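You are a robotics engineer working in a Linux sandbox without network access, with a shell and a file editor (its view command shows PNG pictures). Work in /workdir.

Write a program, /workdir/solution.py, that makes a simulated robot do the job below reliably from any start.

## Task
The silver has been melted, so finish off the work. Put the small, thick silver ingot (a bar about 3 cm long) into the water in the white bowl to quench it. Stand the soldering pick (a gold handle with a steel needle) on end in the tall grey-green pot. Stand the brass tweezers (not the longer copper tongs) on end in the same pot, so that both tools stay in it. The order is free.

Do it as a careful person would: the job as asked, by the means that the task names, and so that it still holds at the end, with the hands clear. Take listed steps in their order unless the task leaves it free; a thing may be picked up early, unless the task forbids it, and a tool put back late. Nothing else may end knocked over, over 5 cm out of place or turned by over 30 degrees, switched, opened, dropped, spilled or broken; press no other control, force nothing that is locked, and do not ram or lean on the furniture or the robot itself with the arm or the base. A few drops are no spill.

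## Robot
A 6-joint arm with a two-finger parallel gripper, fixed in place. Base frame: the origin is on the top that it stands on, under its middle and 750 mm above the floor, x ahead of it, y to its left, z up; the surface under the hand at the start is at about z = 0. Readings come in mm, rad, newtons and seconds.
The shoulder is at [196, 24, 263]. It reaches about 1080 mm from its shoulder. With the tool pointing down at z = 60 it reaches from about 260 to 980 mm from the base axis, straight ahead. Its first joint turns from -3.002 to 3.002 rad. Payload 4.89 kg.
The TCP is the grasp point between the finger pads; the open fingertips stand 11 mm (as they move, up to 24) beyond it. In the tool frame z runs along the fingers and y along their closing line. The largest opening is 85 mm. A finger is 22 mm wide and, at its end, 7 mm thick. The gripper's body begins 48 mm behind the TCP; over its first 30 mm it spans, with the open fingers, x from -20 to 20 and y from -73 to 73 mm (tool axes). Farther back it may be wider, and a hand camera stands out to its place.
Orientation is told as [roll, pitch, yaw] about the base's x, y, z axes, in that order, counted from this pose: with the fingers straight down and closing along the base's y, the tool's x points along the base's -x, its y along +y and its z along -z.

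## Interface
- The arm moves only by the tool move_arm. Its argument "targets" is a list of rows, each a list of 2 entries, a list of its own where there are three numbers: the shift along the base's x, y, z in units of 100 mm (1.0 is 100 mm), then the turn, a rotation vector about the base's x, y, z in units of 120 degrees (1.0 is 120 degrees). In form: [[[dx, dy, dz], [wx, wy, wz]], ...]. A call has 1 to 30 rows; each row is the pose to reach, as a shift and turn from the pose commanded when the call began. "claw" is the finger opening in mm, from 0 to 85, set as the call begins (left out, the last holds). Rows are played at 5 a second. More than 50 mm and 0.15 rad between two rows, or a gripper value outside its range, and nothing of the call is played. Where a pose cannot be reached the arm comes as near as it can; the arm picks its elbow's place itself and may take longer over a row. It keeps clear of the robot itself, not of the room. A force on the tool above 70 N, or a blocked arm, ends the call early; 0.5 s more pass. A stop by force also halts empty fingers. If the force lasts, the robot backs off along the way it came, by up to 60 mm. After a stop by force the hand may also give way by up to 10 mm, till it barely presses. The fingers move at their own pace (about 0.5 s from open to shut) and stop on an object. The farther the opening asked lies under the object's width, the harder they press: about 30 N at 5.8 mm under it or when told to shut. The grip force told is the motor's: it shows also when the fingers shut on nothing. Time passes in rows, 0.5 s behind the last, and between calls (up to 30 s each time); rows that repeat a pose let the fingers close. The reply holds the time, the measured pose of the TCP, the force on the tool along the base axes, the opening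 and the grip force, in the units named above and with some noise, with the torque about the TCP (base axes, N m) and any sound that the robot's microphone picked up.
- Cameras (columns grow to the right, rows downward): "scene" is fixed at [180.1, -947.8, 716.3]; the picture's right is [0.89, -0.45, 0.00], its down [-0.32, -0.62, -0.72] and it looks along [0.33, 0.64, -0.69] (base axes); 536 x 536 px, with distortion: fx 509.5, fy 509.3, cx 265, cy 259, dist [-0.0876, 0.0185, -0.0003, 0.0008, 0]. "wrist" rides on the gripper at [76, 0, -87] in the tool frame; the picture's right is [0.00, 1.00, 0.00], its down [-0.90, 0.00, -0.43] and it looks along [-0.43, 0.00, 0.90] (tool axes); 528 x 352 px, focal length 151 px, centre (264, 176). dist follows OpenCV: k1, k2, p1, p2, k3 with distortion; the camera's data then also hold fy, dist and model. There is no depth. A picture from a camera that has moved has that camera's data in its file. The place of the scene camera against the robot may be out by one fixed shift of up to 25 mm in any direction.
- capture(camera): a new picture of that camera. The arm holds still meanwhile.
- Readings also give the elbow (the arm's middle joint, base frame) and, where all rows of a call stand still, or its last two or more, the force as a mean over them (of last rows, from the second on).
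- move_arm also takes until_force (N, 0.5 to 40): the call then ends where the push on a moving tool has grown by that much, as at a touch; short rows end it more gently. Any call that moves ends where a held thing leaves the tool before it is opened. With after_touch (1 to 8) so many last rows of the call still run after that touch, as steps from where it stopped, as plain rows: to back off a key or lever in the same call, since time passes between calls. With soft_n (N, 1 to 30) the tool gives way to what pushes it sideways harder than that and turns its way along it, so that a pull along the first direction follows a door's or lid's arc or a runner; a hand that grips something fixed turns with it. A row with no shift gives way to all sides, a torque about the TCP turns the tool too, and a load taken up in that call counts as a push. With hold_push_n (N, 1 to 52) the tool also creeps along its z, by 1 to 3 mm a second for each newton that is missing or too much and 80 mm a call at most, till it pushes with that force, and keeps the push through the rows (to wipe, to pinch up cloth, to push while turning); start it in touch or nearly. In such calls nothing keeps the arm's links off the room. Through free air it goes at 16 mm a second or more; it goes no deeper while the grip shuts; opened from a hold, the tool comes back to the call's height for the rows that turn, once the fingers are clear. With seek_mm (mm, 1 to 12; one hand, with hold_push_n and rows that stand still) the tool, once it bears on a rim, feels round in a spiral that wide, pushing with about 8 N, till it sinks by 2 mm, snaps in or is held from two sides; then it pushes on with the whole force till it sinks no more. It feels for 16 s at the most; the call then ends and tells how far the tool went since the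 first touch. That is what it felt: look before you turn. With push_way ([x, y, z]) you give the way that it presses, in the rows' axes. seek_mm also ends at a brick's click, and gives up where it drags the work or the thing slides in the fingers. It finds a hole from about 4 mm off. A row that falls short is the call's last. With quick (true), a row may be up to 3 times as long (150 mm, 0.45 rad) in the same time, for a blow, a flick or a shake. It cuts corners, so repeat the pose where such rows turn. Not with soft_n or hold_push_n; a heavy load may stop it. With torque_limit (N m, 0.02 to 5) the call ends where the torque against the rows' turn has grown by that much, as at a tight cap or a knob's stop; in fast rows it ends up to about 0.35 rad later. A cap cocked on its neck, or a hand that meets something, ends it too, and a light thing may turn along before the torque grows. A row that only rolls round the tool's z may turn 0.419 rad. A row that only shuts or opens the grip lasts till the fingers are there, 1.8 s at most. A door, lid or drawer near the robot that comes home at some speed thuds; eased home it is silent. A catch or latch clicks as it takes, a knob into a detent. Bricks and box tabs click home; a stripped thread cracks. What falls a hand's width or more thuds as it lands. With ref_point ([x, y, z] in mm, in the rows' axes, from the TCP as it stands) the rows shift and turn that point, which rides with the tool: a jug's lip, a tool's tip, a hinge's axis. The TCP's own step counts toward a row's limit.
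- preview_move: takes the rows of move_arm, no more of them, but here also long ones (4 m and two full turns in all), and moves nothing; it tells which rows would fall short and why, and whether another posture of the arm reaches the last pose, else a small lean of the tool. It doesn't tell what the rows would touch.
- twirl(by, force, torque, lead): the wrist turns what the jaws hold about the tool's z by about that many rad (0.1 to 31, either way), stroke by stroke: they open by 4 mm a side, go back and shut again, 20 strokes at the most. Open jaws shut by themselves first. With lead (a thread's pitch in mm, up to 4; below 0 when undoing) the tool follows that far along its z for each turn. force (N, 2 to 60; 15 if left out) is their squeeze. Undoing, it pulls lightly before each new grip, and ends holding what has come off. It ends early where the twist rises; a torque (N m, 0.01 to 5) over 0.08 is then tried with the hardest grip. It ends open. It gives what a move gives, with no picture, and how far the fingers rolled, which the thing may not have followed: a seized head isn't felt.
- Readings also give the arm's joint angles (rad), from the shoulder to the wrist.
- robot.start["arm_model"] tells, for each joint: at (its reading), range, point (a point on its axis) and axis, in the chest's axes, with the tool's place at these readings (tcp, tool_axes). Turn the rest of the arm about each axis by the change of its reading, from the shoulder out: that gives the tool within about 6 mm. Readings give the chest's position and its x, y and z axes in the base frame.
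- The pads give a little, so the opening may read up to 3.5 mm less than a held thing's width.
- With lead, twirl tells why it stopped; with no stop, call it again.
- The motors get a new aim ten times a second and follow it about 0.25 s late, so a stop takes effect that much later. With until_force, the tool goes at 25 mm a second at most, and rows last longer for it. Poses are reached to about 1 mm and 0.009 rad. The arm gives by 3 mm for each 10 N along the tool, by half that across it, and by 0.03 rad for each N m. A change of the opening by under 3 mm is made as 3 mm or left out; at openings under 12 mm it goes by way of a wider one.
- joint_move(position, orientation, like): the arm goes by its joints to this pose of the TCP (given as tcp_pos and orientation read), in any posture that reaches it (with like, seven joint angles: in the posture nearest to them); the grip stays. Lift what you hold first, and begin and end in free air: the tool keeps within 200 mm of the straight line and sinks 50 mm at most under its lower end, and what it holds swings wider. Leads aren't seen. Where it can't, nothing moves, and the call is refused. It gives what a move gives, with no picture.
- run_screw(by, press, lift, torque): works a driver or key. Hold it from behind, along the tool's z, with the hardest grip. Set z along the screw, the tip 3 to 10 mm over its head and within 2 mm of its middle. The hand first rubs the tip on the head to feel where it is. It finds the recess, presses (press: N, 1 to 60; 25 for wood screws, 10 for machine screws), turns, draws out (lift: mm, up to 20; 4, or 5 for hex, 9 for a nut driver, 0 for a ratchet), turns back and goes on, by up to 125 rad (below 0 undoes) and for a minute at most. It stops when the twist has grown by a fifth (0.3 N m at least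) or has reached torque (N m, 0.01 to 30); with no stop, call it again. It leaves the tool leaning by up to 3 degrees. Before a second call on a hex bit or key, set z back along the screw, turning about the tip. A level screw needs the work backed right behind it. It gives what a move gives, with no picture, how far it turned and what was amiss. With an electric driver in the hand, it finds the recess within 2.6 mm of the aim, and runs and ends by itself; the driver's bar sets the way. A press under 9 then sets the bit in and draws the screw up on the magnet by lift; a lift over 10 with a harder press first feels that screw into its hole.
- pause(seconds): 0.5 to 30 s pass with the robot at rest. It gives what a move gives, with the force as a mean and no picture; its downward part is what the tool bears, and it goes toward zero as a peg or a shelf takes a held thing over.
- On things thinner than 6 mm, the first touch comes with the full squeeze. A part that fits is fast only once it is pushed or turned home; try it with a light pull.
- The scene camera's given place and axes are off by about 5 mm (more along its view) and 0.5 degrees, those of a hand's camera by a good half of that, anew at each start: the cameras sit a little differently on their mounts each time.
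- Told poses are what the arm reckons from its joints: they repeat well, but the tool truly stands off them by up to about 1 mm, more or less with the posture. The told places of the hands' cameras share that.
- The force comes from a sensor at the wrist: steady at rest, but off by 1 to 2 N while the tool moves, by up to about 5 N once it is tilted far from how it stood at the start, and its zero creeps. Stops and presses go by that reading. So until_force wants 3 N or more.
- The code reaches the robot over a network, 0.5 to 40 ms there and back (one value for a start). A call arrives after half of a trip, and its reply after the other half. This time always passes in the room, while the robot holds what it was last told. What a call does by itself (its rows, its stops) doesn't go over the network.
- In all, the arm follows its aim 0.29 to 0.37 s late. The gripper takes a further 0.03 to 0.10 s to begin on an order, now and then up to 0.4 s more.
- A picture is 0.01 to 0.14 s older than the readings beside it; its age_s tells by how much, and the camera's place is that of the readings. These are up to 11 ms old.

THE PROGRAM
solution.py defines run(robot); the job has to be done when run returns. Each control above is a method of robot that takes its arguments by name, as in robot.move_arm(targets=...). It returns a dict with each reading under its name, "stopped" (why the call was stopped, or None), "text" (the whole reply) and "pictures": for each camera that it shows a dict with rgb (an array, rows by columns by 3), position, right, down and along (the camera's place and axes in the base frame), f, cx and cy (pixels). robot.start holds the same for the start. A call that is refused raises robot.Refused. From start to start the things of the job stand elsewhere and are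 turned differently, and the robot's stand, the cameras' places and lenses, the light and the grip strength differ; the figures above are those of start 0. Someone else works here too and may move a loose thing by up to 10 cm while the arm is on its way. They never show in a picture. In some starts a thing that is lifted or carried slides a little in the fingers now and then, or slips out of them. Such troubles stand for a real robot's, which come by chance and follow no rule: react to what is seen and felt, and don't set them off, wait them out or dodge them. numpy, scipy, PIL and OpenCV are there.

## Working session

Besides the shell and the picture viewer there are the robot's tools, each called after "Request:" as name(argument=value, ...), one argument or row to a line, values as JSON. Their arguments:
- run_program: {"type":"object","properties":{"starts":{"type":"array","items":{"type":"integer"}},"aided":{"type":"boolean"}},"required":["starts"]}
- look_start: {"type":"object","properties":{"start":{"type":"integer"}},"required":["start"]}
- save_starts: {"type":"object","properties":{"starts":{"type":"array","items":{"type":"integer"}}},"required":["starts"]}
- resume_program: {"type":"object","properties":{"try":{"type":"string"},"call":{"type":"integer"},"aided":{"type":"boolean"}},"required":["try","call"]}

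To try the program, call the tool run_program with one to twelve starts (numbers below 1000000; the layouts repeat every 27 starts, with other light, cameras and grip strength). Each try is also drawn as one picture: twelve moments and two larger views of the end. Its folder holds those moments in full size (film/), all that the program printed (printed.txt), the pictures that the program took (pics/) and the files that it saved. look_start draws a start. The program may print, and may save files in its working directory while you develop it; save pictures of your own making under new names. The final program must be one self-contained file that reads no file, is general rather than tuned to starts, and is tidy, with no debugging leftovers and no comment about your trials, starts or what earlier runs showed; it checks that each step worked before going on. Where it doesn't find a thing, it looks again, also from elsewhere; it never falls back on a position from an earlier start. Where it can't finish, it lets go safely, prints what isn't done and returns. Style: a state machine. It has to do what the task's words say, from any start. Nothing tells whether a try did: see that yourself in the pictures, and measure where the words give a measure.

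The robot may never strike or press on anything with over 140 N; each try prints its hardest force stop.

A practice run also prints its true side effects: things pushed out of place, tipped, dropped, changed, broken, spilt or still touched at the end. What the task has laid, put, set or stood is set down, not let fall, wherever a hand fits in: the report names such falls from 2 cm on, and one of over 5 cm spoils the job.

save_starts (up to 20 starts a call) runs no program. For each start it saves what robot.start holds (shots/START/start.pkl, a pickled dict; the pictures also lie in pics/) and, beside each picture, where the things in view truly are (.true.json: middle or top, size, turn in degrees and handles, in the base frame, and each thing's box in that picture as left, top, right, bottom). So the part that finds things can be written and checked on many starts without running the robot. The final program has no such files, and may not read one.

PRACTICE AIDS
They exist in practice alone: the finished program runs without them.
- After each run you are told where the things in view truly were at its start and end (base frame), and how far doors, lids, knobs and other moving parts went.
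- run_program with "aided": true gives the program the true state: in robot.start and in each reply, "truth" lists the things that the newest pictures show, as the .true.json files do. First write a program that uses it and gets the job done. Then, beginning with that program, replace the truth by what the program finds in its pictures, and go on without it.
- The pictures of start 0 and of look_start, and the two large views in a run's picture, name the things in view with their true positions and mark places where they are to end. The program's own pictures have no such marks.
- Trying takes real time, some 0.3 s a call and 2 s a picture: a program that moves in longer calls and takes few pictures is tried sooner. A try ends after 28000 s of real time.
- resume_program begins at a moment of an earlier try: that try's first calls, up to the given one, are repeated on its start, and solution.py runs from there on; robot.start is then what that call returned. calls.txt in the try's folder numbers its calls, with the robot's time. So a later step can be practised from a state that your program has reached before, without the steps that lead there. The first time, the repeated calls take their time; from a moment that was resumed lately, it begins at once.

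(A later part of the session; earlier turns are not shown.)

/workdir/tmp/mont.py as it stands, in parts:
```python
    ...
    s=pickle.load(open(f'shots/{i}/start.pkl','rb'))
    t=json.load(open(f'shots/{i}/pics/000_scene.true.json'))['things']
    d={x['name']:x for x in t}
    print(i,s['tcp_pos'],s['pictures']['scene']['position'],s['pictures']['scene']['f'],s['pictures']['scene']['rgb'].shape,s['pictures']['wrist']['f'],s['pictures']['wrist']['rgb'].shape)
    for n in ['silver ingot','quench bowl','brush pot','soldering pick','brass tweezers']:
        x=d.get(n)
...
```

View /workdir/tmp/a.png

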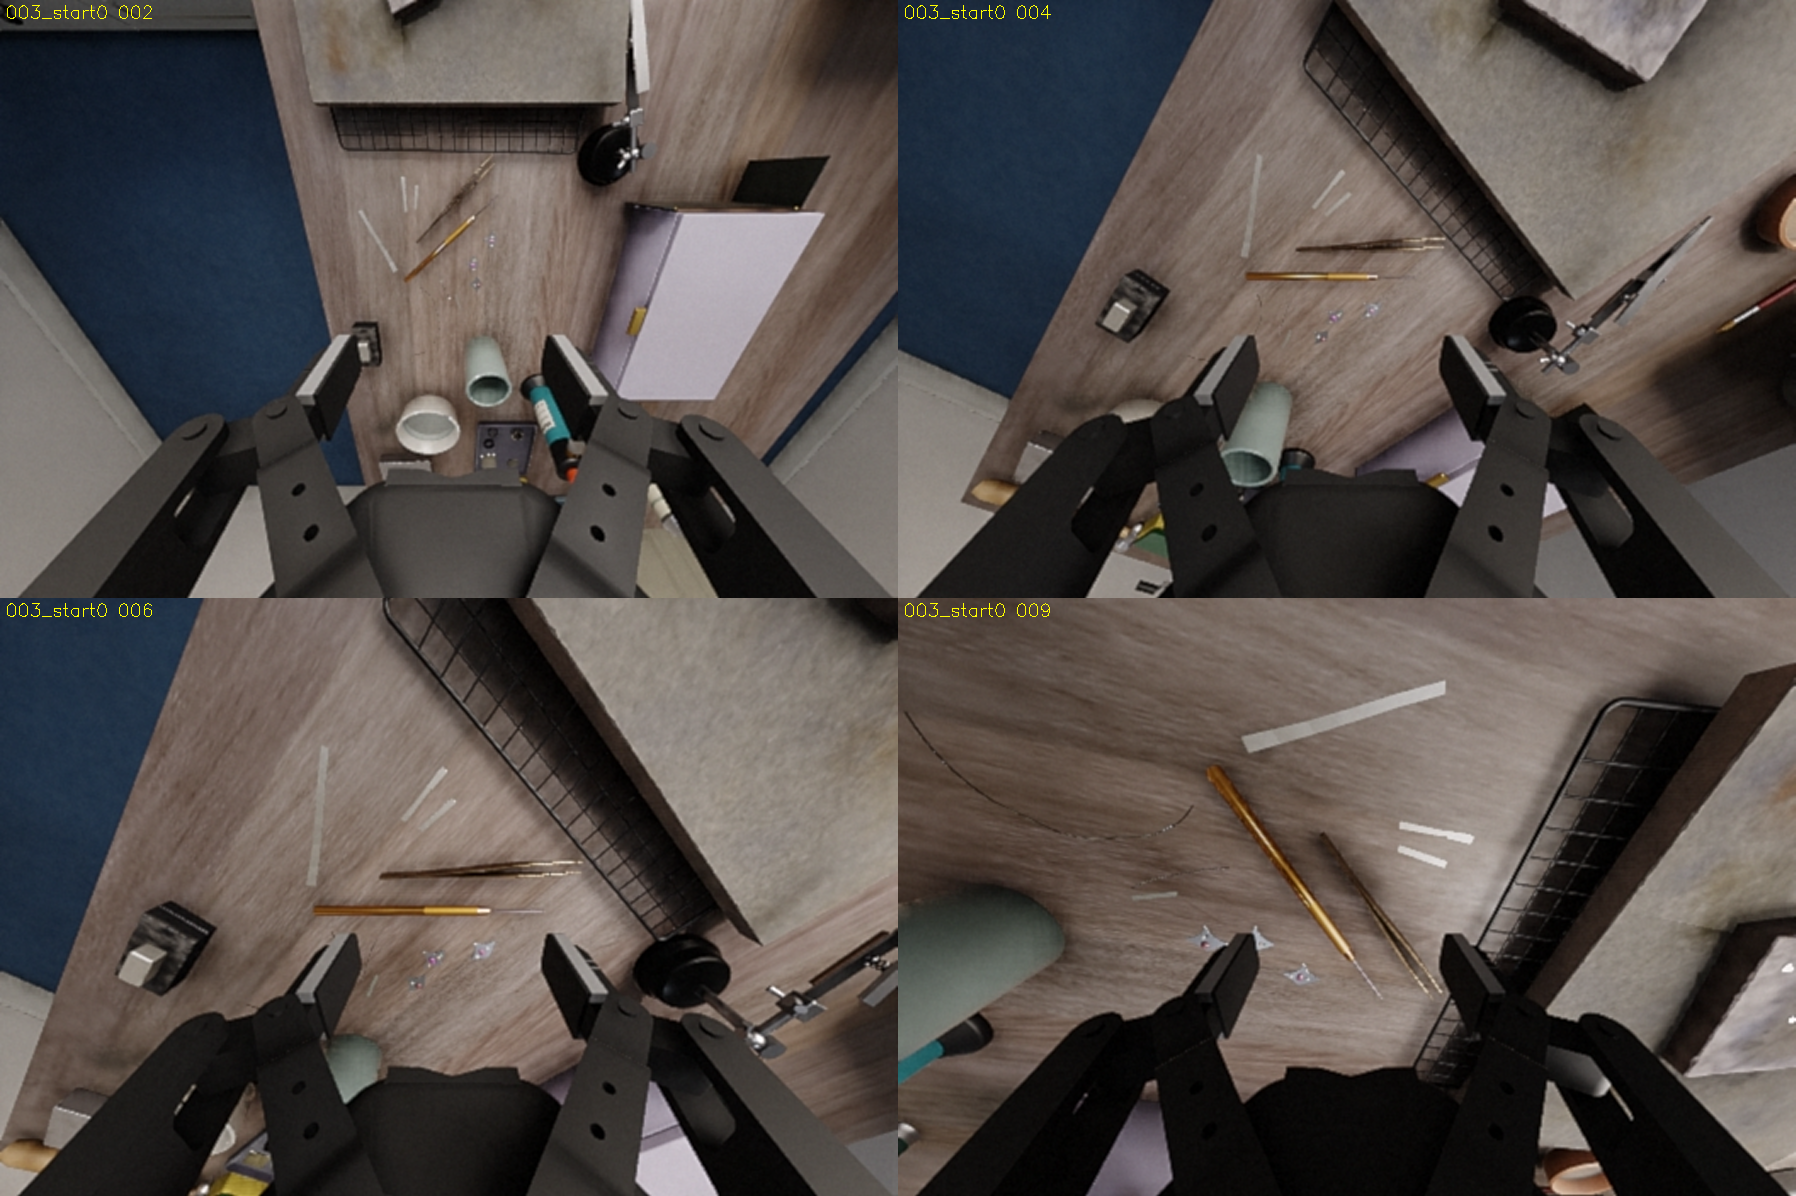

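View /workdir/tmp/b.png

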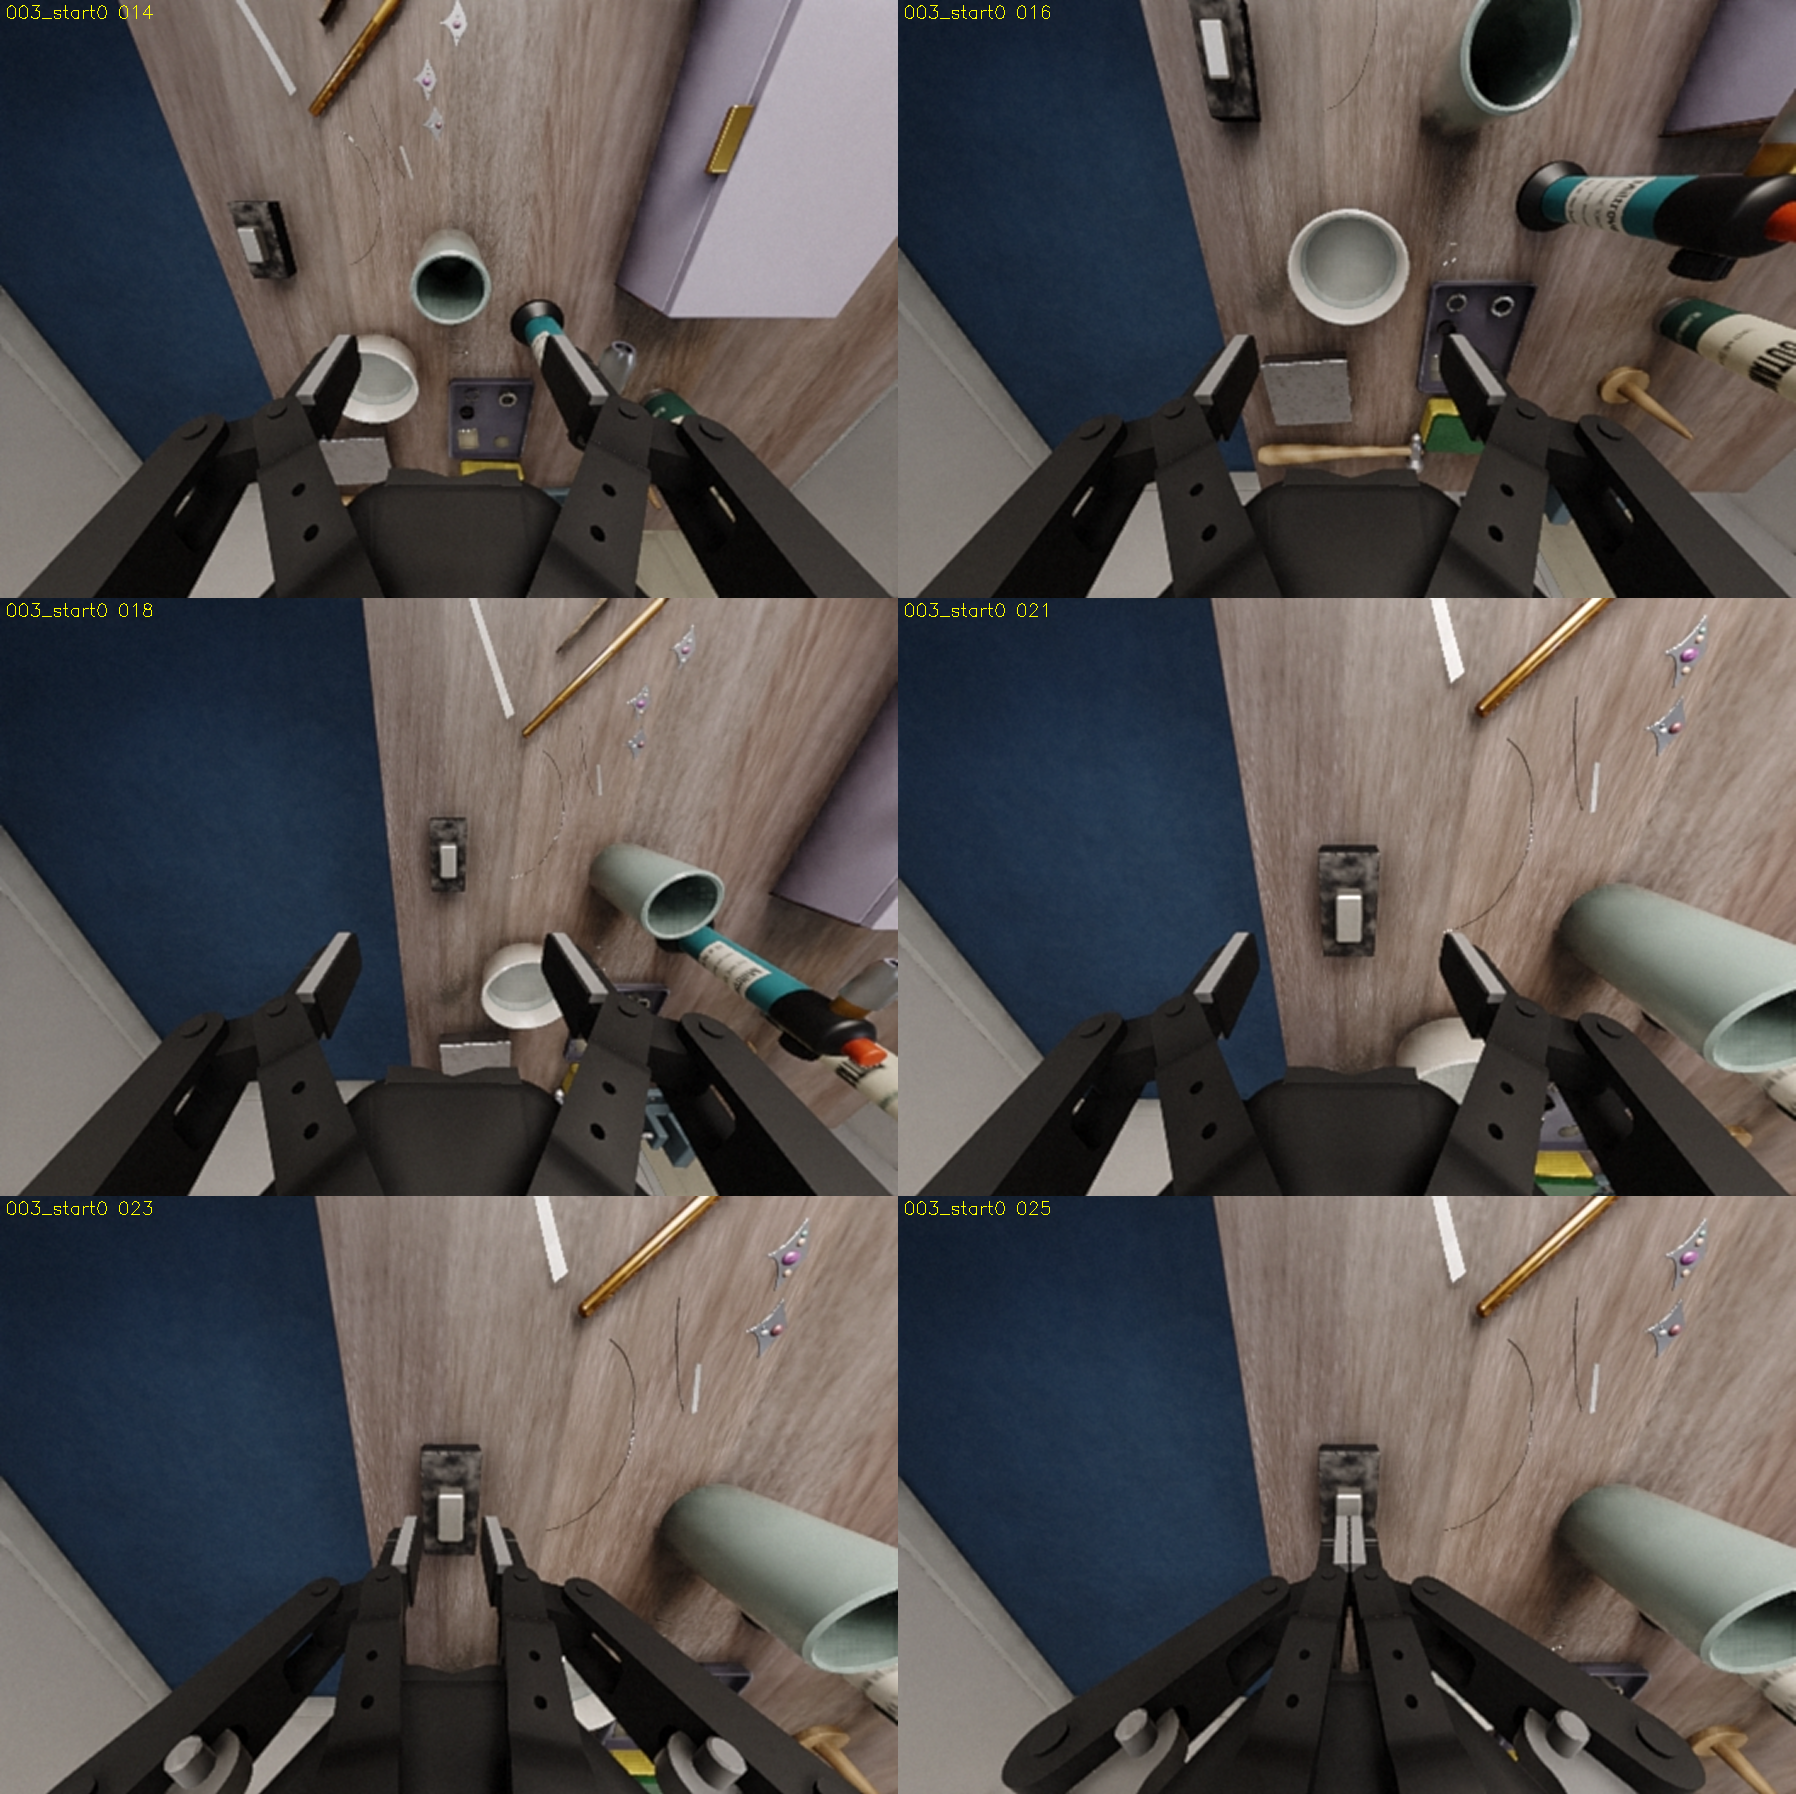

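```bash
cd /workdir; cat > tmp/vis.py <<'E'
import pickle,cv2,numpy as np,glob,json
def project(c,P):
    d=np.asarray(P,float)-c['position']; z=d@c['along']; zz=np.where(z>1,z,np.nan)
    x=d@c['right']/zz; y=d@c['down']/zz
    if 'dist' in c:
        k1,k2,p1,p2,k3=c['dist']; r=x*x+y*y; g=1+k1*r+k2*r*r+k3*r**3
        x,y=x*g+2*p1*x*y+p2*(r+2*x*x),y*g+p1*(r+2*y*y)+2*p2*x*y
    return np.stack([c['cx']+c['f']*x,c['cy']+c.get('fy',c['f'])*y],-1)
def ortho(c,ctr,yaw,w,h,res,z):
    u=(np.arange(int(w/res))-(int(w/res)-1)/2)*res; v=-(np.arange(int(h/res))-(int(h/res)-1)/2)*res
    U,V=np.meshgrid(u,v); ca,sa=np.cos(yaw),np.sin(yaw)
    P=np.stack([ctr[0]+U*ca-V*sa,ctr[1]+U*sa+V*ca,np.full_like(U,z)],-1)
    q=np.nan_to_num(project(c,P),nan=-9).astype(np.float32)
    return cv2.remap(c['rgb'],q[...,0],q[...,1],cv2.INTER_CUBIC)
def load(f):
    d=pickle.load(open(f,'rb')); c=list(d['pictures'].values())[0]; c['rep']=d; return c
E
cat > tmp/t1.py <<'E'
import sys; sys.path.insert(0,'tmp')
from vis import *
ims=[]
for f in ['c02_wrist_','c03_wrist_']:
    c=load(f'runs/003_start0/{f}.pkl')
    im=ortho(c,(373,-516),np.radians(133),220,100,0.15,4)[:,:,::-1].copy()
    for x in range(-100,101,10):
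        X=int(im.shape[1]/2+x/0.15); cv2.line(im,(X,0),(X,15),(0,255,0)); cv2.putText(im,str(x),(X-10,30),0,0.4,(0,255,0))
    for y in range(-40,41,10):
        Y=int(im.shape[0]/2-y/0.15); cv2.line(im,(0,Y),(15,Y),(0,255,0)); cv2.putText(im,str(y),(20,Y+4),0,0.4,(0,255,0))
    ims.append(im)
cv2.imwrite('tmp/a.png',np.vstack(ims))
for f in sorted(glob.glob('runs/003_start0/c*wrist*.pkl')):
    c=load(f); R=c['rep']['tool_R']; p=c['rep']['tool_p']
    print(R.T@(c['position']-p), R.T@c['along'], R.T@c['right'])
names={}
for i in range(40):
    for cam in ('scene','wrist'):
        T=json.load(open(f'shots/{i}/pics/000_{cam}.true.json'))['things']
        dx=[t for t in json.load(open(f'shots/{i}/pics/000_scene.true.json'))['things'] if t['name']=='silver ingot'][0]['centre'][0]-480
        for t in T: names.setdefault(t['name'],set()).add((t['centre'][0]-dx,t['centre'][1],t['centre'][2],tuple(t.get('size',())),t.get('yaw')))
for n,v in names.items(): print(n,len(v),list(v)[:2])
E
python3 tmp/t1.py
```

```text
[ 76.17589588   0.3479991  -87.44782321] [-4.32606476e-01 -8.38397174e-04  9.01536591e-01] [-5.01195333e-04  1.00000300e+00  5.98998808e-04]
[ 75.98412301   0.35320785 -87.18100879] [-0.43153025 -0.00270628  0.90216892] [-0.00231962  0.99995421  0.00191162]
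[ 75.6786806    0.22714833 -87.44881764] [-0.43154516 -0.00126755  0.90213871] [-8.85942493e-04  1.00001175e+00  9.98230113e-04]
[ 75.78566296  -0.12902087 -87.50078082] [-0.42940665 -0.00119662  0.90320047] [-7.67516125e-04  1.00002970e+00  1.00008912e-03]
[ 76.50154374   0.31900431 -87.29949623] [-0.43262259 -0.00107109  0.90160591] [-1.50002292e-03  1.00001550e+00  4.00061666e-04]
[ 76.44130613   0.62231255 -87.42207641] [-0.4330282  -0.00110906  0.90135778] [-2.62044671e-03  1.00002065e+00  8.68776791e-05]
[ 76.6651911    0.61823268 -87.3826428 ] [-0.43229219 -0.0014967   0.90177395] [-1.61546374e-03  1.00001367e+00  9.08089904e-04]
[ 76.20219039   0.22079454 -87.20061599] [-4.32612539e-01 -4.66369277e-04  9.01602736e-01] [-6.99973067e-04  1.00001340e+00  2.99975133e-04]
[ 76.19804751   0.40639487 -87.30098739] [-0.43269159 -0.00096048  0.90150372] [-1.60002167e-03  1.00000710e+00  2.99987733e-04]
[ 76.19804751   0.40639487 -87.30098739] [-4.32692091e-01 -8.60480610e-04  9.01503524e-01] [-1.60002167e-03  1.00000710e+00  2.99987733e-04]
silver ingot 1 [(480.0, -640.0, 26.0, (30.0, 14.0, 12.0), 0.0)]
quench bowl 27 [(652.0, -565.0, 23.0, (104.0, 101.0, 46.0), -45.0), (620.0, -624.0, 23.0, (104.0, 101.0, 46.0), 163.0)]
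soldering pick 1 [(323.0, -516.0, 4.0, (166.0, 8.0, 8.0), 133.0)]
brush pot 27 [(467.0, -401.0, 43.0, (58.0, 58.0, 85.0), 175.0), (440.0, -395.0, 43.0, (58.0, 58.0, 85.0), -141.0)]
brass tweezers 1 [(279.0, -510.0, 5.0, (134.0, 6.0, 10.0), 136.0)]
third hand jaw 1 [(161.0, -370.0, 76.0, (), None)]
third hand arm 1 [(199.0, -360.0, 69.0, (), None)]
third hand swivel 1 [(229.0, -340.0, 68.0, (), None)]
third hand stand 1 [(228.0, -340.0, 31.0, (62.0, 62.0, 62.0), 0.0)]
brass tweezers arm 1 [(273.0, -511.0, 5.0, (), None)]
steel heat shield 1 [(255.0, -239.0, 35.0, (46.0, 135.0, 70.0), 0.0)]
silver star plate 3 [(324.0, -464.0, 0.0, (27.0, 20.0, 1.0), 0.0), (385.0, -480.0, 0.0, (27.0, 21.0, 1.0), 0.0)]
lilac case lid 1 [(403.0, -222.0, 72.0, (), None)]
soldering block 1 [(44.0, -542.0, 36.0, (140.0, 100.0, 13.0), 21.0)]
short silver offcut 1 [(272.0, -556.0, 0.0, (28.0, 7.0, 0.0), 0.0)]
torch igniter button 1 [(575.0, -365.0, 147.0, (), None)]
torch gas knob 1 [(600.0, -365.0, 125.0, (), None)]
butane blowtorch 1 [(559.0, -365.0, 72.0, (93.0, 62.0, 143.0), 0.0)]
butane can 1 [(700.0, -180.0, 83.0, (52.0, 52.0, 166.0), 0.0)]
lilac case 1 [(403.0, -222.0, 34.0, (249.0, 136.0, 68.0), 0.0)]
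wide silver ring 1 [(680.0, -390.0, 10.0, (21.0, 21.0, 12.0), 0.0)]
ring cone 1 [(800.0, -200.0, 39.0, (56.0, 56.0, 78.0), 0.0)]
narrow silver ring 1 [(680.0, -435.0, 7.0, (20.0, 20.0, 5.0), 0.0)]
felt tray 1 [(730.0, -410.0, 6.0, (150.0, 110.0, 12.0), 0.0)]
blackened silver ring 1 [(712.0, -440.0, 8.0, (20.0, 20.0, 7.0), 0.0)]
soldering board 1 [(35.0, -499.0, 22.0, (300.0, 300.0, 16.0), 0.0)]
wire rack 1 [(23.0, -507.0, 7.0, (406.0, 265.0, 14.0), 0.0)]
long silver offcut 1 [(269.0, -570.0, 0.0, (39.0, 4.0, 0.0), 0.0)]
steel stake 1 [(-85.0, -612.0, 55.0, (18.0, 18.0, 50.0), 0.0)]
clear pot 1 [(-43.0, -618.0, 39.0, (38.0, 37.0, 19.0), 0.0)]
flux dish 1 [(0.0, -270.0, 10.0, (74.0, 72.0, 21.0), 0.0)]
copper tongs 1 [(-239.0, -555.0, 6.0, (210.0, 17.0, 12.0), 90.0)]
pickle pot lid 1 [(-365.0, -540.0, 125.0, (132.0, 132.0, 43.0), 0.0)]
copper tongs arm 1 [(-254.0, -549.0, 6.0, (), None)]
pickle pot dial 1 [(-365.0, -623.0, 33.0, (), None)]
thin silver offcut 1 [(414.0, -503.0, 0.0, (26.0, 11.0, 0.0), 0.0)]
short silver wire 1 [(399.0, -517.0, 0.0, (54.0, 24.0, 1.0), 0.0)]
pickle pot 1 [(-365.0, -542.0, 54.0, (140.0, 145.0, 108.0), 0.0)]
silver bezel strip 1 [(296.0, -622.0, 1.0, (20.0, 12.0, 0.0), 0.0)]
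silver disc 1 [(775.0, -387.0, 5.0, (25.0, 25.0, 1.0), 0.0)]
```

View /workdir/tmp/a.png

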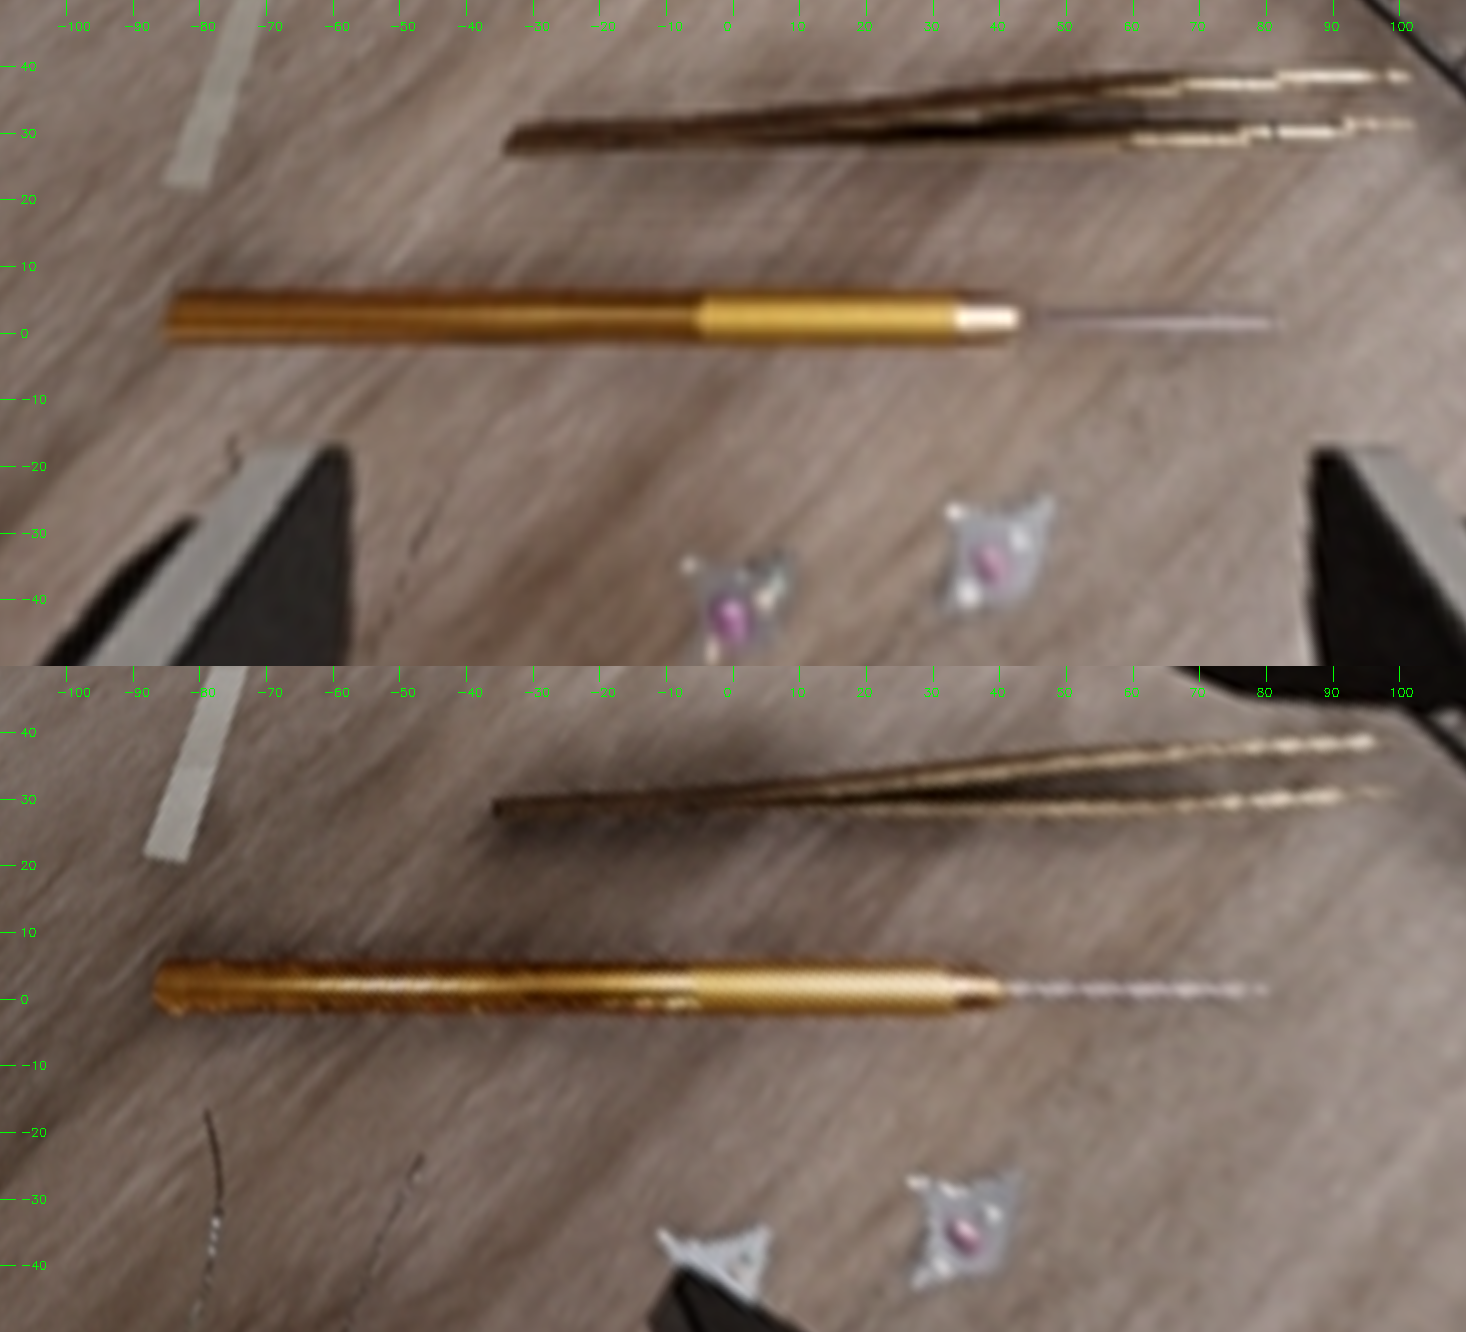

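```bash
cd /workdir; cat > tmp/base.py <<'E'
import math, pickle, time
import numpy as np
from scipy.spatial.transform import Rotation as Rot
rad=math.radians
R0=np.diag([-1.,1.,-1.]); UP=np.array([0,0,1.])
def frame(yaw,pitch): return Rot.from_euler('yz',[pitch,yaw]).as_matrix()@R0
def wrap(a): return (a+math.pi)%(2*math.pi)-math.pi
def heading(a): return np.array([math.cos(a),math.sin(a),0.])
def tip(opening): return 24-13*(opening/85)**2.2
class Arm:
    def __init__(s,robot):
        s.r=robot; s.n=0; s.take(robot.start); s.yaw=robot.start['orientation'][2]; s.sync(); s.truth={}
        s.note(robot.start)
    def note(s,rep):
        for t in rep.get('truth',[]): s.truth[t['name']]=t
    def take(s,rep):
        s.rep=rep
        s.mp=np.array(rep['tcp_pos'],float); s.mR=Rot.from_euler('xyz',rep['orientation']).as_matrix()@R0
        return rep
    def sync(s):
        s.p=s.mp.copy(); s.R=s.mR.copy()
        s.yaw+=wrap(math.atan2(-s.R[0,1],s.R[1,1])-s.yaw); s.pitch=math.atan2(s.R[2,0],-s.R[2,2])
    def unwrap(s,yaw,p):
        q1=math.atan2(p[1],p[0]-60)-0.25
        return q1+wrap(yaw-q1)
    def go(s,p,yaw=None,pitch=None,step=40,astep=0.13,hold=0,**kw):
        p=np.array(p,float); yaw=s.yaw if yaw is None else s.unwrap(yaw,p); pitch=s.pitch if pitch is None else pitch
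        p0,y0,t0=s.p.copy(),s.yaw,s.pitch
        n=max(1,math.ceil(max(np.linalg.norm(p-p0)/step,math.hypot(yaw-y0,pitch-t0)/astep)))
        W=[(p0+(p-p0)*k/n,y0+(yaw-y0)*k/n,t0+(pitch-t0)*k/n) for k in range(1,n+1)]; W+=[W[-1]]*hold
        while W:
            part,W=W[:20],W[20:]
            rows=[[((a-s.p)/100).tolist(),(Rot.from_matrix(frame(b,c)@s.R.T).as_rotvec()/rad(120)).tolist()] for a,b,c in part]
            rep=s.take(s.r.move_arm(targets=rows,**kw))
            s.p,s.yaw,s.pitch=part[-1]; s.R=frame(s.yaw,s.pitch)
            if rep['stopped'] or 'out of reach' in rep['text']:
                print('STOP',rep['text']); s.sync(); break
        return rep
    def snap(s,cam='wrist',tag=''):
        rep=s.r.capture(camera=cam); s.note(rep)
        d=dict(rep); d['tool_p']=s.mp; d['tool_R']=s.mR; d['opening']=s.rep['opening']; d['t']=s.rep['t']
        pickle.dump(d,open(f'c{s.n:02d}_{cam}_{tag}.pkl','wb')); s.n+=1
        return rep
    def say(s,tag):
        r=s.rep; print(tag,r['t'],r['tcp_pos'],r['orientation'],'F',r['ft_force'],'M',r['moment'],'op',r['opening'],r['gripper_force'],r['joint angles'])
E
cat tmp/base.py > solution.py; cat >> solution.py <<'E'
def show(a,name):
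    t=a.truth[name]; print('   ',{k:v for k,v in t.items() if k!='box'})
def tool(a,name,sgn,back,reach,az,off):
    t=a.truth[name]; c=np.array(t['centre']); d=heading(rad(t['yaw']))*sgn
    g=c-d*back; A=rad(35); yaw=math.atan2(d[1],d[0])+math.pi
    R=frame(yaw,A); loc=np.array([11*0+(-11+3.5*(math.sin(A)+0)),0,0])
    corner=np.array([11.,0,24.]); 
    if (R@corner)[2]>(R@(corner*[-1,1,1]))[2]: corner[0]=-11
    p=np.array([g[0],g[1],0])-R@corner
    a.go([a.p[0],a.p[1],max(a.p[2],200)])
    a.go([p[0],p[1],200],yaw,A,claw=20)
    a.go(p+[0,0,40]); a.snap(tag='pre'); show(a,name)
    a.go(p+[0,0,8])
    a.go(p+[0,0,-5],step=2,until_force=4); a.say('touch'); print('corner',a.mp+a.mR@corner)
    a.go(a.p+[0,0,1.5],hold=2); a.say('back'); print('corner',a.mp+a.mR@corner)
    a.go(a.p,claw=0,hold=4); a.say('shut'); a.snap(tag='shut'); a.snap('scene'); show(a,name)
    low=a.mR.T@(np.array([g[0],g[1],c[2]])+d*reach-a.mp)
    a.go(a.p+[0,0,30],step=10); a.say('lift');a.snap(tag='lift'); show(a,name)
    a.go([a.p[0],a.p[1],200]); 
    pot=np.array(a.truth['brush pot']['centre'],float); lam=rad(12)
    yaw=az; pitch=A-math.pi/2+lam; R=frame(yaw,pitch); h=heading(az); ax=UP*math.cos(lam)+h*math.sin(lam)
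    foot=np.array([pot[0],pot[1],6])-h*8+np.cross(UP,h)*off
    a.go(foot+ax*115-R@low,yaw,pitch); a.say('over'); a.snap(tag='over'); a.snap('scene'); show(a,name); print('low end',a.mp+a.mR@low)
    a.go(foot+ax*15-R@low,step=20); a.say('in')
    a.go(foot-ax*12-R@low,step=2,until_force=3.5); a.say('floor'); print('low end',a.mp+a.mR@low); a.snap(tag='floor'); show(a,name)
    a.go(a.p+ax*1.0,hold=1); a.say('ease')
    a.go(a.p,claw=30,hold=5); a.snap(tag='open'); a.snap('scene'); show(a,name)
    a.go(a.p-a.R[:,2]*60,step=20); a.snap(tag='away');show(a,name)
    a.go([a.p[0],a.p[1],230],pitch=rad(25))
    a.go(pot*[1,1,0]+[0,0,230]-a.R@np.array([76,0,-87])*[1,1,0]); a.snap(tag='top'); show(a,name)
def run(robot):
    a=Arm(robot)
    tool(a,'brass tweezers',1,50,117,rad(70),8)
    tool(a,'soldering pick',-1,22,105,rad(70),-10)
    ing=np.array(a.truth['silver ingot']['centre'],float); bowl=np.array(a.truth['quench bowl']['centre'],float)
    a.go([ing[0],ing[1],230],0,0,claw=35)
    a.go([ing[0],ing[1],80]); a.snap(tag='pre')
    a.go([ing[0],ing[1],46],step=15); a.go(a.p,claw=0,hold=4); a.say('shut'); a.snap(tag='shut')
    a.go([ing[0],ing[1],100],step=20); a.snap(tag='lift'); show(a,'silver ingot')
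    a.go([bowl[0],bowl[1],100]); a.snap(tag='over')
    a.go([bowl[0],bowl[1],45],step=15); a.say('in')
    a.go([bowl[0],bowl[1],20],step=2,until_force=3.5); a.say('floor'); a.snap(tag='floor'); show(a,'silver ingot')
    a.go(a.p+[0,0,1],hold=1); a.go(a.p,claw=30,hold=3)
    a.go([bowl[0],bowl[1],110],step=15); a.snap(tag='done'); a.snap('scene'); show(a,'silver ingot')
E
```

```text
(no output)
```

Request:
run_program(
  starts=[0],
  aided=true,
)

```text
start 0: the program ran to its end; ended at 90 s after 77 calls; force stops 0; side effects: none; picture: runs/004_start0/film.png
truly, at the start (base frame, mm): silver ingot middle [530.0, -640.0, 26.0], turned 0.0 degrees; quench bowl middle [682.0, -551.0, 23.0], turned -72.0 degrees; soldering pick middle [373.0, -516.0, 4.0], turned 133.0 degrees; brush pot middle [548.0, -465.0, 43.0], turned -98.0 degrees; brass tweezers middle [329.0, -510.0, 5.0], turned 136.0 degrees; third hand jaw middle [211.0, -370.0, 76.0], turned to -0.0 degrees (shut 0.0, open 10.0); third hand arm middle [249.0, -360.0, 69.0], turned to 0.0 degrees (shut -25.0, open 50.0); third hand swivel middle [279.0, -340.0, 68.0], turned to 0.0 degrees (shut -80.0, open 80.0); third hand stand middle [278.0, -340.0, 31.0], turned 0.0 degrees; brass tweezers arm middle [323.0, -511.0, 5.0], turned to -0.0 degrees (shut 0.0, open 4.0); steel heat shield middle [305.0, -239.0, 35.0], turned 0.0 degrees; silver star plate middle [374.0, -464.0, 0.0], turned 0.0 degrees; lilac case lid middle [453.0, -222.0, 72.0], turned to -0.0 degrees (shut 0.0, open 105.0); soldering block middle [94.0, -542.0, 36.0], turned 21.0 degrees; silver star plate middle [406.0, -486.0, 0.0], turned 0.0 degrees; short silver offcut middle [322.0, -556.0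, 0.0], turned 0.0 degrees
truly, at the end (base frame, mm): quench bowl middle [682.0, -551.0, 23.0], turned -72.0 degrees; soldering pick middle [564.0, -453.0, 84.0], turned 64.0 degrees; brush pot middle [548.0, -465.0, 43.0], turned -98.0 degrees; brass tweezers middle [551.0, -457.0, 63.0], turned -125.0 degrees; narrow silver ring middle [730.0, -435.0, 7.0], turned 0.0 degrees; brass tweezers arm middle [553.0, -462.0, 60.0], turned to -0.0 degrees (shut 0.0, open 4.0); blackened silver ring middle [762.0, -440.0, 8.0], turned 0.0 degrees; third long silver wire bend middle [550.0, -556.0, 0.0], turned to -0.0 degrees (shut 0.0, open 80.0); wide silver ring middle [730.0, -390.0, 10.0], turned 0.0 degrees; butane blowtorch middle [609.0, -365.0, 72.0], turned 0.0 degrees; felt tray middle [780.0, -410.0, 6.0], turned 0.0 degrees; charcoal block middle [530.0, -640.0, 10.0], turned 0.0 degrees; steel bench block middle [850.0, -600.0, 10.0], turned 4.0 degrees; silver star plate middle [435.0, -480.0, 0.0], turned 0.0 degrees; sponge middle [910.0, -400.0, 16.0]; fourth silver bezel strip bend middle [409.0, -592.0, 2.0], turned to 0.0 degrees (shut 0.0, open 80.0)
truly, parts that move: third hand jaw turns from 0 (shut) to 10 (open) degrees: -0 at the start, -0 to -0 on the way, -0 at the end; third hand arm turns from -25 (shut) to 50 (open) degrees: 0 at the start, 0 to 0 on the way, 0 at the end; third hand swivel turns from -80 (shut) to 80 (open) degrees: 0 at the start, 0 to 0 on the way, 0 at the end; brass tweezers arm turns from 0 (shut) to 4 (open) degrees: -0 at the start, -0 to -0 on the way, -0 at the end; lilac case lid turns from 0 (shut) to 105 (open) degrees: -0 at the start, -0 to -0 on the way, -0 at the end; fourth silver bezel strip bend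 turns from 0 (shut) to 80 (open) degrees: 0 at the start, 0 to 0 on the way, 0 at the end; third silver bezel strip bend turns from 0 (shut) to 80 (open) degrees: 0 at the start, 0 to 0 on the way, 0 at the end; second silver bezel strip bend turns from 0 (shut) to 80 (open) degrees: 0 at the start, 0 to 0 on the way, 0 at the end
y as much as was asked; the commanded pose now lies on the row's line, as far along as the tool got
floor 63.2 [553.2, -477.3, 117.8] [0.002, -0.752, 1.216] F [1.0, -0.3, 0.3] M [0.04, 0.06, 0.15] op 7.7 29.8 [-1.143, 0.88, 0.0, 1.182, 1.473, 1.068, -2.515]
low end [ 553.98020486 -476.09657463    5.10159059]
    {'name': 'soldering pick', 'centre': [559.0, -460.0, 86.0], 'size': [166.0, 8.0, 8.0], 'yaw': 68.0, 'tilt': 78, 'foot_top_z': [4.0, 168.0]}
ease 64.2 [553.3, -477.2, 118.9] [0.002, -0.754, 1.217] F [1.0, -0.1, -0.6] M [0.06, 0.09, 0.16] op 7.7 29.8 [-1.141, 0.878, 0.0, 1.18, 1.47, 1.068, -2.515]
    {'name': 'soldering pick', 'centre': [564.0, -453.0, 84.0], 'size': [166.0, 8.0, 8.0], 'yaw': 64.0, 'tilt': 72, 'foot_top_z': [4.0, 164.0]}
    {'name': 'soldering pick', 'centre': [564.0, -453.0, 84.0], 'size': [166.0, 8.0, 8.0], 'yaw': 64.0, 'tilt': 72, 'foot_top_z': [4.0, 164.0]}
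    {'name': 'soldering pick', 'centre': [564.0, -453.0, 84.0], 'size': [166.0, 8.0, 8.0], 'yaw': 64.0, 'tilt': 72, 'foot_top_z': [4.0, 164.0]}
shut 78.4 [530.1, -639.9, 46.2] [0.004, 0.002, 0.005] F [-0.5, 0.1, 0.4] M [-0.03, -0.06, 0.02] op 14.1 29.7 [-1.107, 0.981, 0.0, 1.157, 2.135, 1.571, -1.112]
    {'name': 'silver ingot', 'centre': [530.0, -640.0, 80.0], 'size': [30.0, 14.0, 12.0], 'yaw': 0.0, 'tilt': 0, 'foot_top_z': [74.0, 86.0]}
in 82.7 [682.9, -551.1, 45.3] [0.004, 0.0, 0.005] F [-0.6, 0.3, -0.2] M [-0.05, -0.09, 0.01] op 14.1 29.9 [-0.887, 1.07, 0.0, 0.976, 2.042, 1.569, -0.892]
STOP t: 85.2
tcp_pos: [682.7, -551.3, 31.3]
orientation: [0.004, 0.0, 0.005]
ft_force: [-0.2, 0.0, 0.6]
moment: [0.0, -0.05, 0.02]
opening: 14.1
gripper_force: 30.2
joint angles: [-0.887, 1.089, 0.0, 0.977, 2.063, 1.569, -0.892]
elbow: [303.1, -288.1, 460.0]
joints allow a turn about the tool's z of: [3.84, -2.094]
chest position: [0.0, 0.1, 263.0]
chest axes: [[1.0, 0.0, 0.0], [0.0, 1.0, 0.0], [0.0, 0.0, 1.0]]
stopped in row 10: the force on the tool changed by as much as was asked; the commanded pose now lies on the row's line, as far along as the tool got
floor 85.2 [682.7, -551.3, 31.3] [0.004, 0.0, 0.005] F [-0.2, 0.0, 0.6] M [0.0, -0.05, 0.02] op 14.1 30.2 [-0.887, 1.089, 0.0, 0.977, 2.063, 1.569, -0.892]
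    {'name': 'silver ingot', 'centre': [682.0, -551.0, 11.0], 'size': [30.0, 14.0, 12.0], 'yaw': 0.0, 'tilt': 0, 'foot_top_z': [5.0, 17.0]}
    {'name': 'silver ingot', 'centre': [682.0, -551.0, 11.0], 'size': [30.0, 14.0, 12.0], 'yaw': -1.0, 'tilt': 0, 'foot_top_z': [5.0, 17.0]}
```

```bash
cd /workdir; grep -v -E "^(tcp_pos|orientation|moment|opening|gripper_force|joint|elbow|chest)" runs/004_start0/printed.txt | cut -c1-190 | head -44; cat > tmp/pm.py <<'E'
import sys,glob,cv2,numpy as np,pickle
out=sys.argv[1]; sc=float(sys.argv[2]); cols=int(sys.argv[3]); fs=sys.argv[4:]
ims=[]
for f in fs:
    d=pickle.load(open(f,'rb')); im=list(d['pictures'].values())[0]['rgb'][:,:,::-1].copy(); im=cv2.resize(im,None,fx=sc,fy=sc,interpolation=cv2.INTER_CUBIC if sc>1 else cv2.INTER_AREA)
    cv2.putText(im,f.split('/')[1].split('_')[-1]+' '+f.split('/')[-1][:-4].replace('_wrist',''),(5,18),0,0.55,(0,255,255),1); ims.append(im)
H=max(i.shape[0] for i in ims); W=max(i.shape[1] for i in ims)
ims=[cv2.copyMakeBorder(i,0,H-i.shape[0],0,W-i.shape[1],0) for i in ims]
while len(ims)%cols: ims.append(np.zeros_like(ims[0]))
cv2.imwrite(out,np.vstack([np.hstack(ims[i:i+cols]) for i in range(0,len(ims),cols)]))
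E
python3 tmp/pm.py tmp/a.png 0.95 4 runs/004_start0/c*wrist*.pkl
```

```text
    {'name': 'brass tweezers', 'centre': [329.0, -510.0, 5.0], 'size': [134.0, 6.0, 10.0], 'yaw': 136.0, 'tilt': 0, 'foot_top_z': [0.0, 10.0]}
STOP t: 7.0
ft_force: [-1.2, -0.3, -0.2]
stopped in row 6: the force on the tool changed by as much as was asked; the commanded pose now lies on the row's line, as far along as the tool got
touch 7.0 [368.6, -548.3, 26.8] [0.0, 0.611, -0.769] F [-1.2, -0.3, -0.2] M [0.0, -0.11, -0.04] op 20.0 0.0 [-1.183, 0.96, 0.0, 1.23, 1.62, 1.803, -0.346]
corner [ 365.18039512 -544.99074594    0.83165119]
back 8.2 [368.4, -548.4, 27.6] [0.002, 0.611, -0.769] F [-1.1, -0.1, -0.7] M [-0.01, -0.09, -0.02] op 20.0 0.0 [-1.183, 0.958, 0.0, 1.23, 1.62, 1.803, -0.346]
corner [ 365.0137949  -545.05627201    1.6316905 ]
shut 10.0 [368.4, -548.4, 27.6] [0.002, 0.611, -0.769] F [-1.1, -0.3, -0.6] M [0.01, -0.09, -0.03] op 2.4 24.1 [-1.183, 0.958, 0.0, 1.23, 1.62, 1.803, -0.346]
    {'name': 'brass tweezers', 'centre': [330.0, -509.0, 5.0], 'size': [134.0, 6.0, 10.0], 'yaw': 136.0, 'tilt': 0, 'foot_top_z': [0.0, 10.0]}
lift 11.2 [368.4, -548.3, 58.1] [0.002, 0.611, -0.769] F [-1.2, -0.4, -1.6] M [0.06, -0.05, -0.05] op 2.4 24.3 [-1.183, 0.916, 0.0, 1.225, 1.571, 1.803, -0.346]
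    {'name': 'brass tweezers', 'centre': [330.0, -509.0, 36.0], 'size': [134.0, 6.0, 10.0], 'yaw': 136.0, 'tilt': 0, 'foot_top_z': [31.0, 41.0]}
over 17.0 [546.9, -443.3, 242.4] [-0.009, -0.752, 1.227] F [0.7, -0.2, -0.9] M [0.09, 0.04, 0.12] op 2.4 23.8 [-1.131, 0.679, 0.0, 1.201, 1.3, 1.061, -2.51]
    {'name': 'brass tweezers', 'centre': [549.0, -433.0, 184.0], 'size': [134.0, 6.0, 10.0], 'yaw': -106.0, 'tilt': 78, 'foot_top_z': [118.0, 251.0]}
low end [ 546.66761646 -446.46861579  118.34821084]
in 18.7 [540.1, -463.9, 144.6] [-0.009, -0.752, 1.225] F [0.4, 0.0, -0.6] M [0.04, 0.03, 0.09] op 2.4 23.9 [-1.152, 0.805, 0.0, 1.248, 1.463, 1.072, -2.527]
STOP t: 21.5
ft_force: [0.7, 0.0, 0.0]
stopped in row 11: the force on the tool changed by as much as was asked; the commanded pose now lies on the row's line, as far along as the tool got
floor 21.5 [538.7, -466.7, 127.5] [-0.009, -0.751, 1.225] F [0.7, 0.0, 0.0] M [0.04, 0.05, 0.11] op 2.4 24.4 [-1.155, 0.827, 0.0, 1.251, 1.489, 1.073, -2.531]
low end [ 538.41923337 -469.98485187    3.45133439]
    {'name': 'brass tweezers', 'centre': [541.0, -456.0, 70.0], 'size': [134.0, 6.0, 10.0], 'yaw': -106.0, 'tilt': 78, 'foot_top_z': [3.0, 136.0]}
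ease 22.5 [538.9, -466.7, 128.4] [0.004, -0.752, 1.217] F [0.7, 0.1, -0.6] M [0.04, 0.07, 0.12] op 2.4 24.6 [-1.154, 0.829, 0.0, 1.244, 1.48, 1.077, -2.525]
    {'name': 'brass tweezers', 'centre': [552.0, -459.0, 63.0], 'size': [134.0, 6.0, 10.0], 'yaw': -128.0, 'tilt': 62, 'foot_top_z': [2.0, 125.0]}
    {'name': 'brass tweezers', 'centre': [552.0, -459.0, 63.0], 'size': [134.0, 6.0, 10.0], 'yaw': -128.0, 'tilt': 62, 'foot_top_z': [2.0, 125.0]}
    {'name': 'brass tweezers', 'centre': [552.0, -459.0, 63.0], 'size': [134.0, 6.0, 10.0], 'yaw': -128.0, 'tilt': 62, 'foot_top_z': [2.0, 125.0]}
    {'name': 'soldering pick', 'centre': [373.0, -516.0, 4.0], 'size': [166.0, 8.0, 8.0], 'yaw': 133.0, 'tilt': 0, 'foot_top_z': [0.0, 8.0]}
STOP t: 43.2
ft_force: [-0.2, 0.0, 2.0]
stopped in row 6: the force on the tool changed by as much as was asked; the commanded pose now lies on the row's line, as far along as the tool got
touch 43.2 [354.7, -496.4, 26.5] [0.004, 0.613, 2.319] F [-0.2, 0.0, 2.0] M [0.12, 0.04, 0.03] op 20.0 0.0 [-1.408, 0.784, 0.0, 2.269, 3.583, 1.251, 2.644]
corner [ 357.9023211  -499.99096874    0.54137748]
back 44.4 [354.7, -496.2, 27.4] [0.005, 0.613, 2.319] F [0.2, -0.4, 0.9] M [0.14, 0.06, 0.02] op 20.0 0.0 [-1.407, 0.78, 0.0, 2.271, 3.581, 1.251, 2.644]
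corner [ 357.88468912 -499.8072508     1.44146582]
shut 46.2 [354.7, -496.1, 28.4] [0.005, 0.613, 2.319] F [0.5, -0.4, 0.8] M [0.14, 0.09, 0.01] op 7.7 29.6 [-1.407, 0.777, 0.0, 2.271, 3.58, 1.251, 2.644]
    {'name': 'soldering pick', 'centre': [373.0, -516.0, 4.0], 'size': [166.0, 8.0, 8.0], 'yaw': 133.0, 'tilt': 0, 'foot_top_z': [0.0, 8.0]}
lift 47.4 [354.3, -496.0, 57.6] [0.005, 0.613, 2.319] F [0.0, -0.1, 0.6] M [0.06, 0.03, 0.01] op 7.7 29.8 [-1.407, 0.688, 0.0, 2.288, 3.506, 1.251, 2.644]
    {'name': 'soldering pick', 'centre': [373.0, -516.0, 33.0], 'size': [166.0, 8.0, 8.0], 'yaw': 133.0, 'tilt': 0, 'foot_top_z': [29.0, 37.0]}
over 59.0 [561.6, -454.2, 231.8] [0.002, -0.754, 1.218] F [0.4, -0.1, -0.6] M [0.07, 0.01, 0.09] op 7.7 29.9 [-1.119, 0.735, 0.0, 1.136, 1.292, 1.058, -2.494]
    {'name': 'soldering pick', 'centre': [568.0, -438.0, 200.0], 'size': [166.0, 8.0, 8.0], 'yaw': 69.0, 'tilt': 78, 'foot_top_z': [118.0, 281.0]}
low end [ 562.45567528 -452.78350472  119.10461501]
in 60.6 [554.4, -474.0, 132.9] [0.002, -0.754, 1.216] F [0.6, 0.1, -0.7] M [0.04, 0.04, 0.12] op 7.7 30.3 [-1.14, 0.857, 0.0, 1.18, 1.45, 1.066, -2.512]
STOP t: 63.2
ft_force: [1.0, -0.3, 0.3]
```

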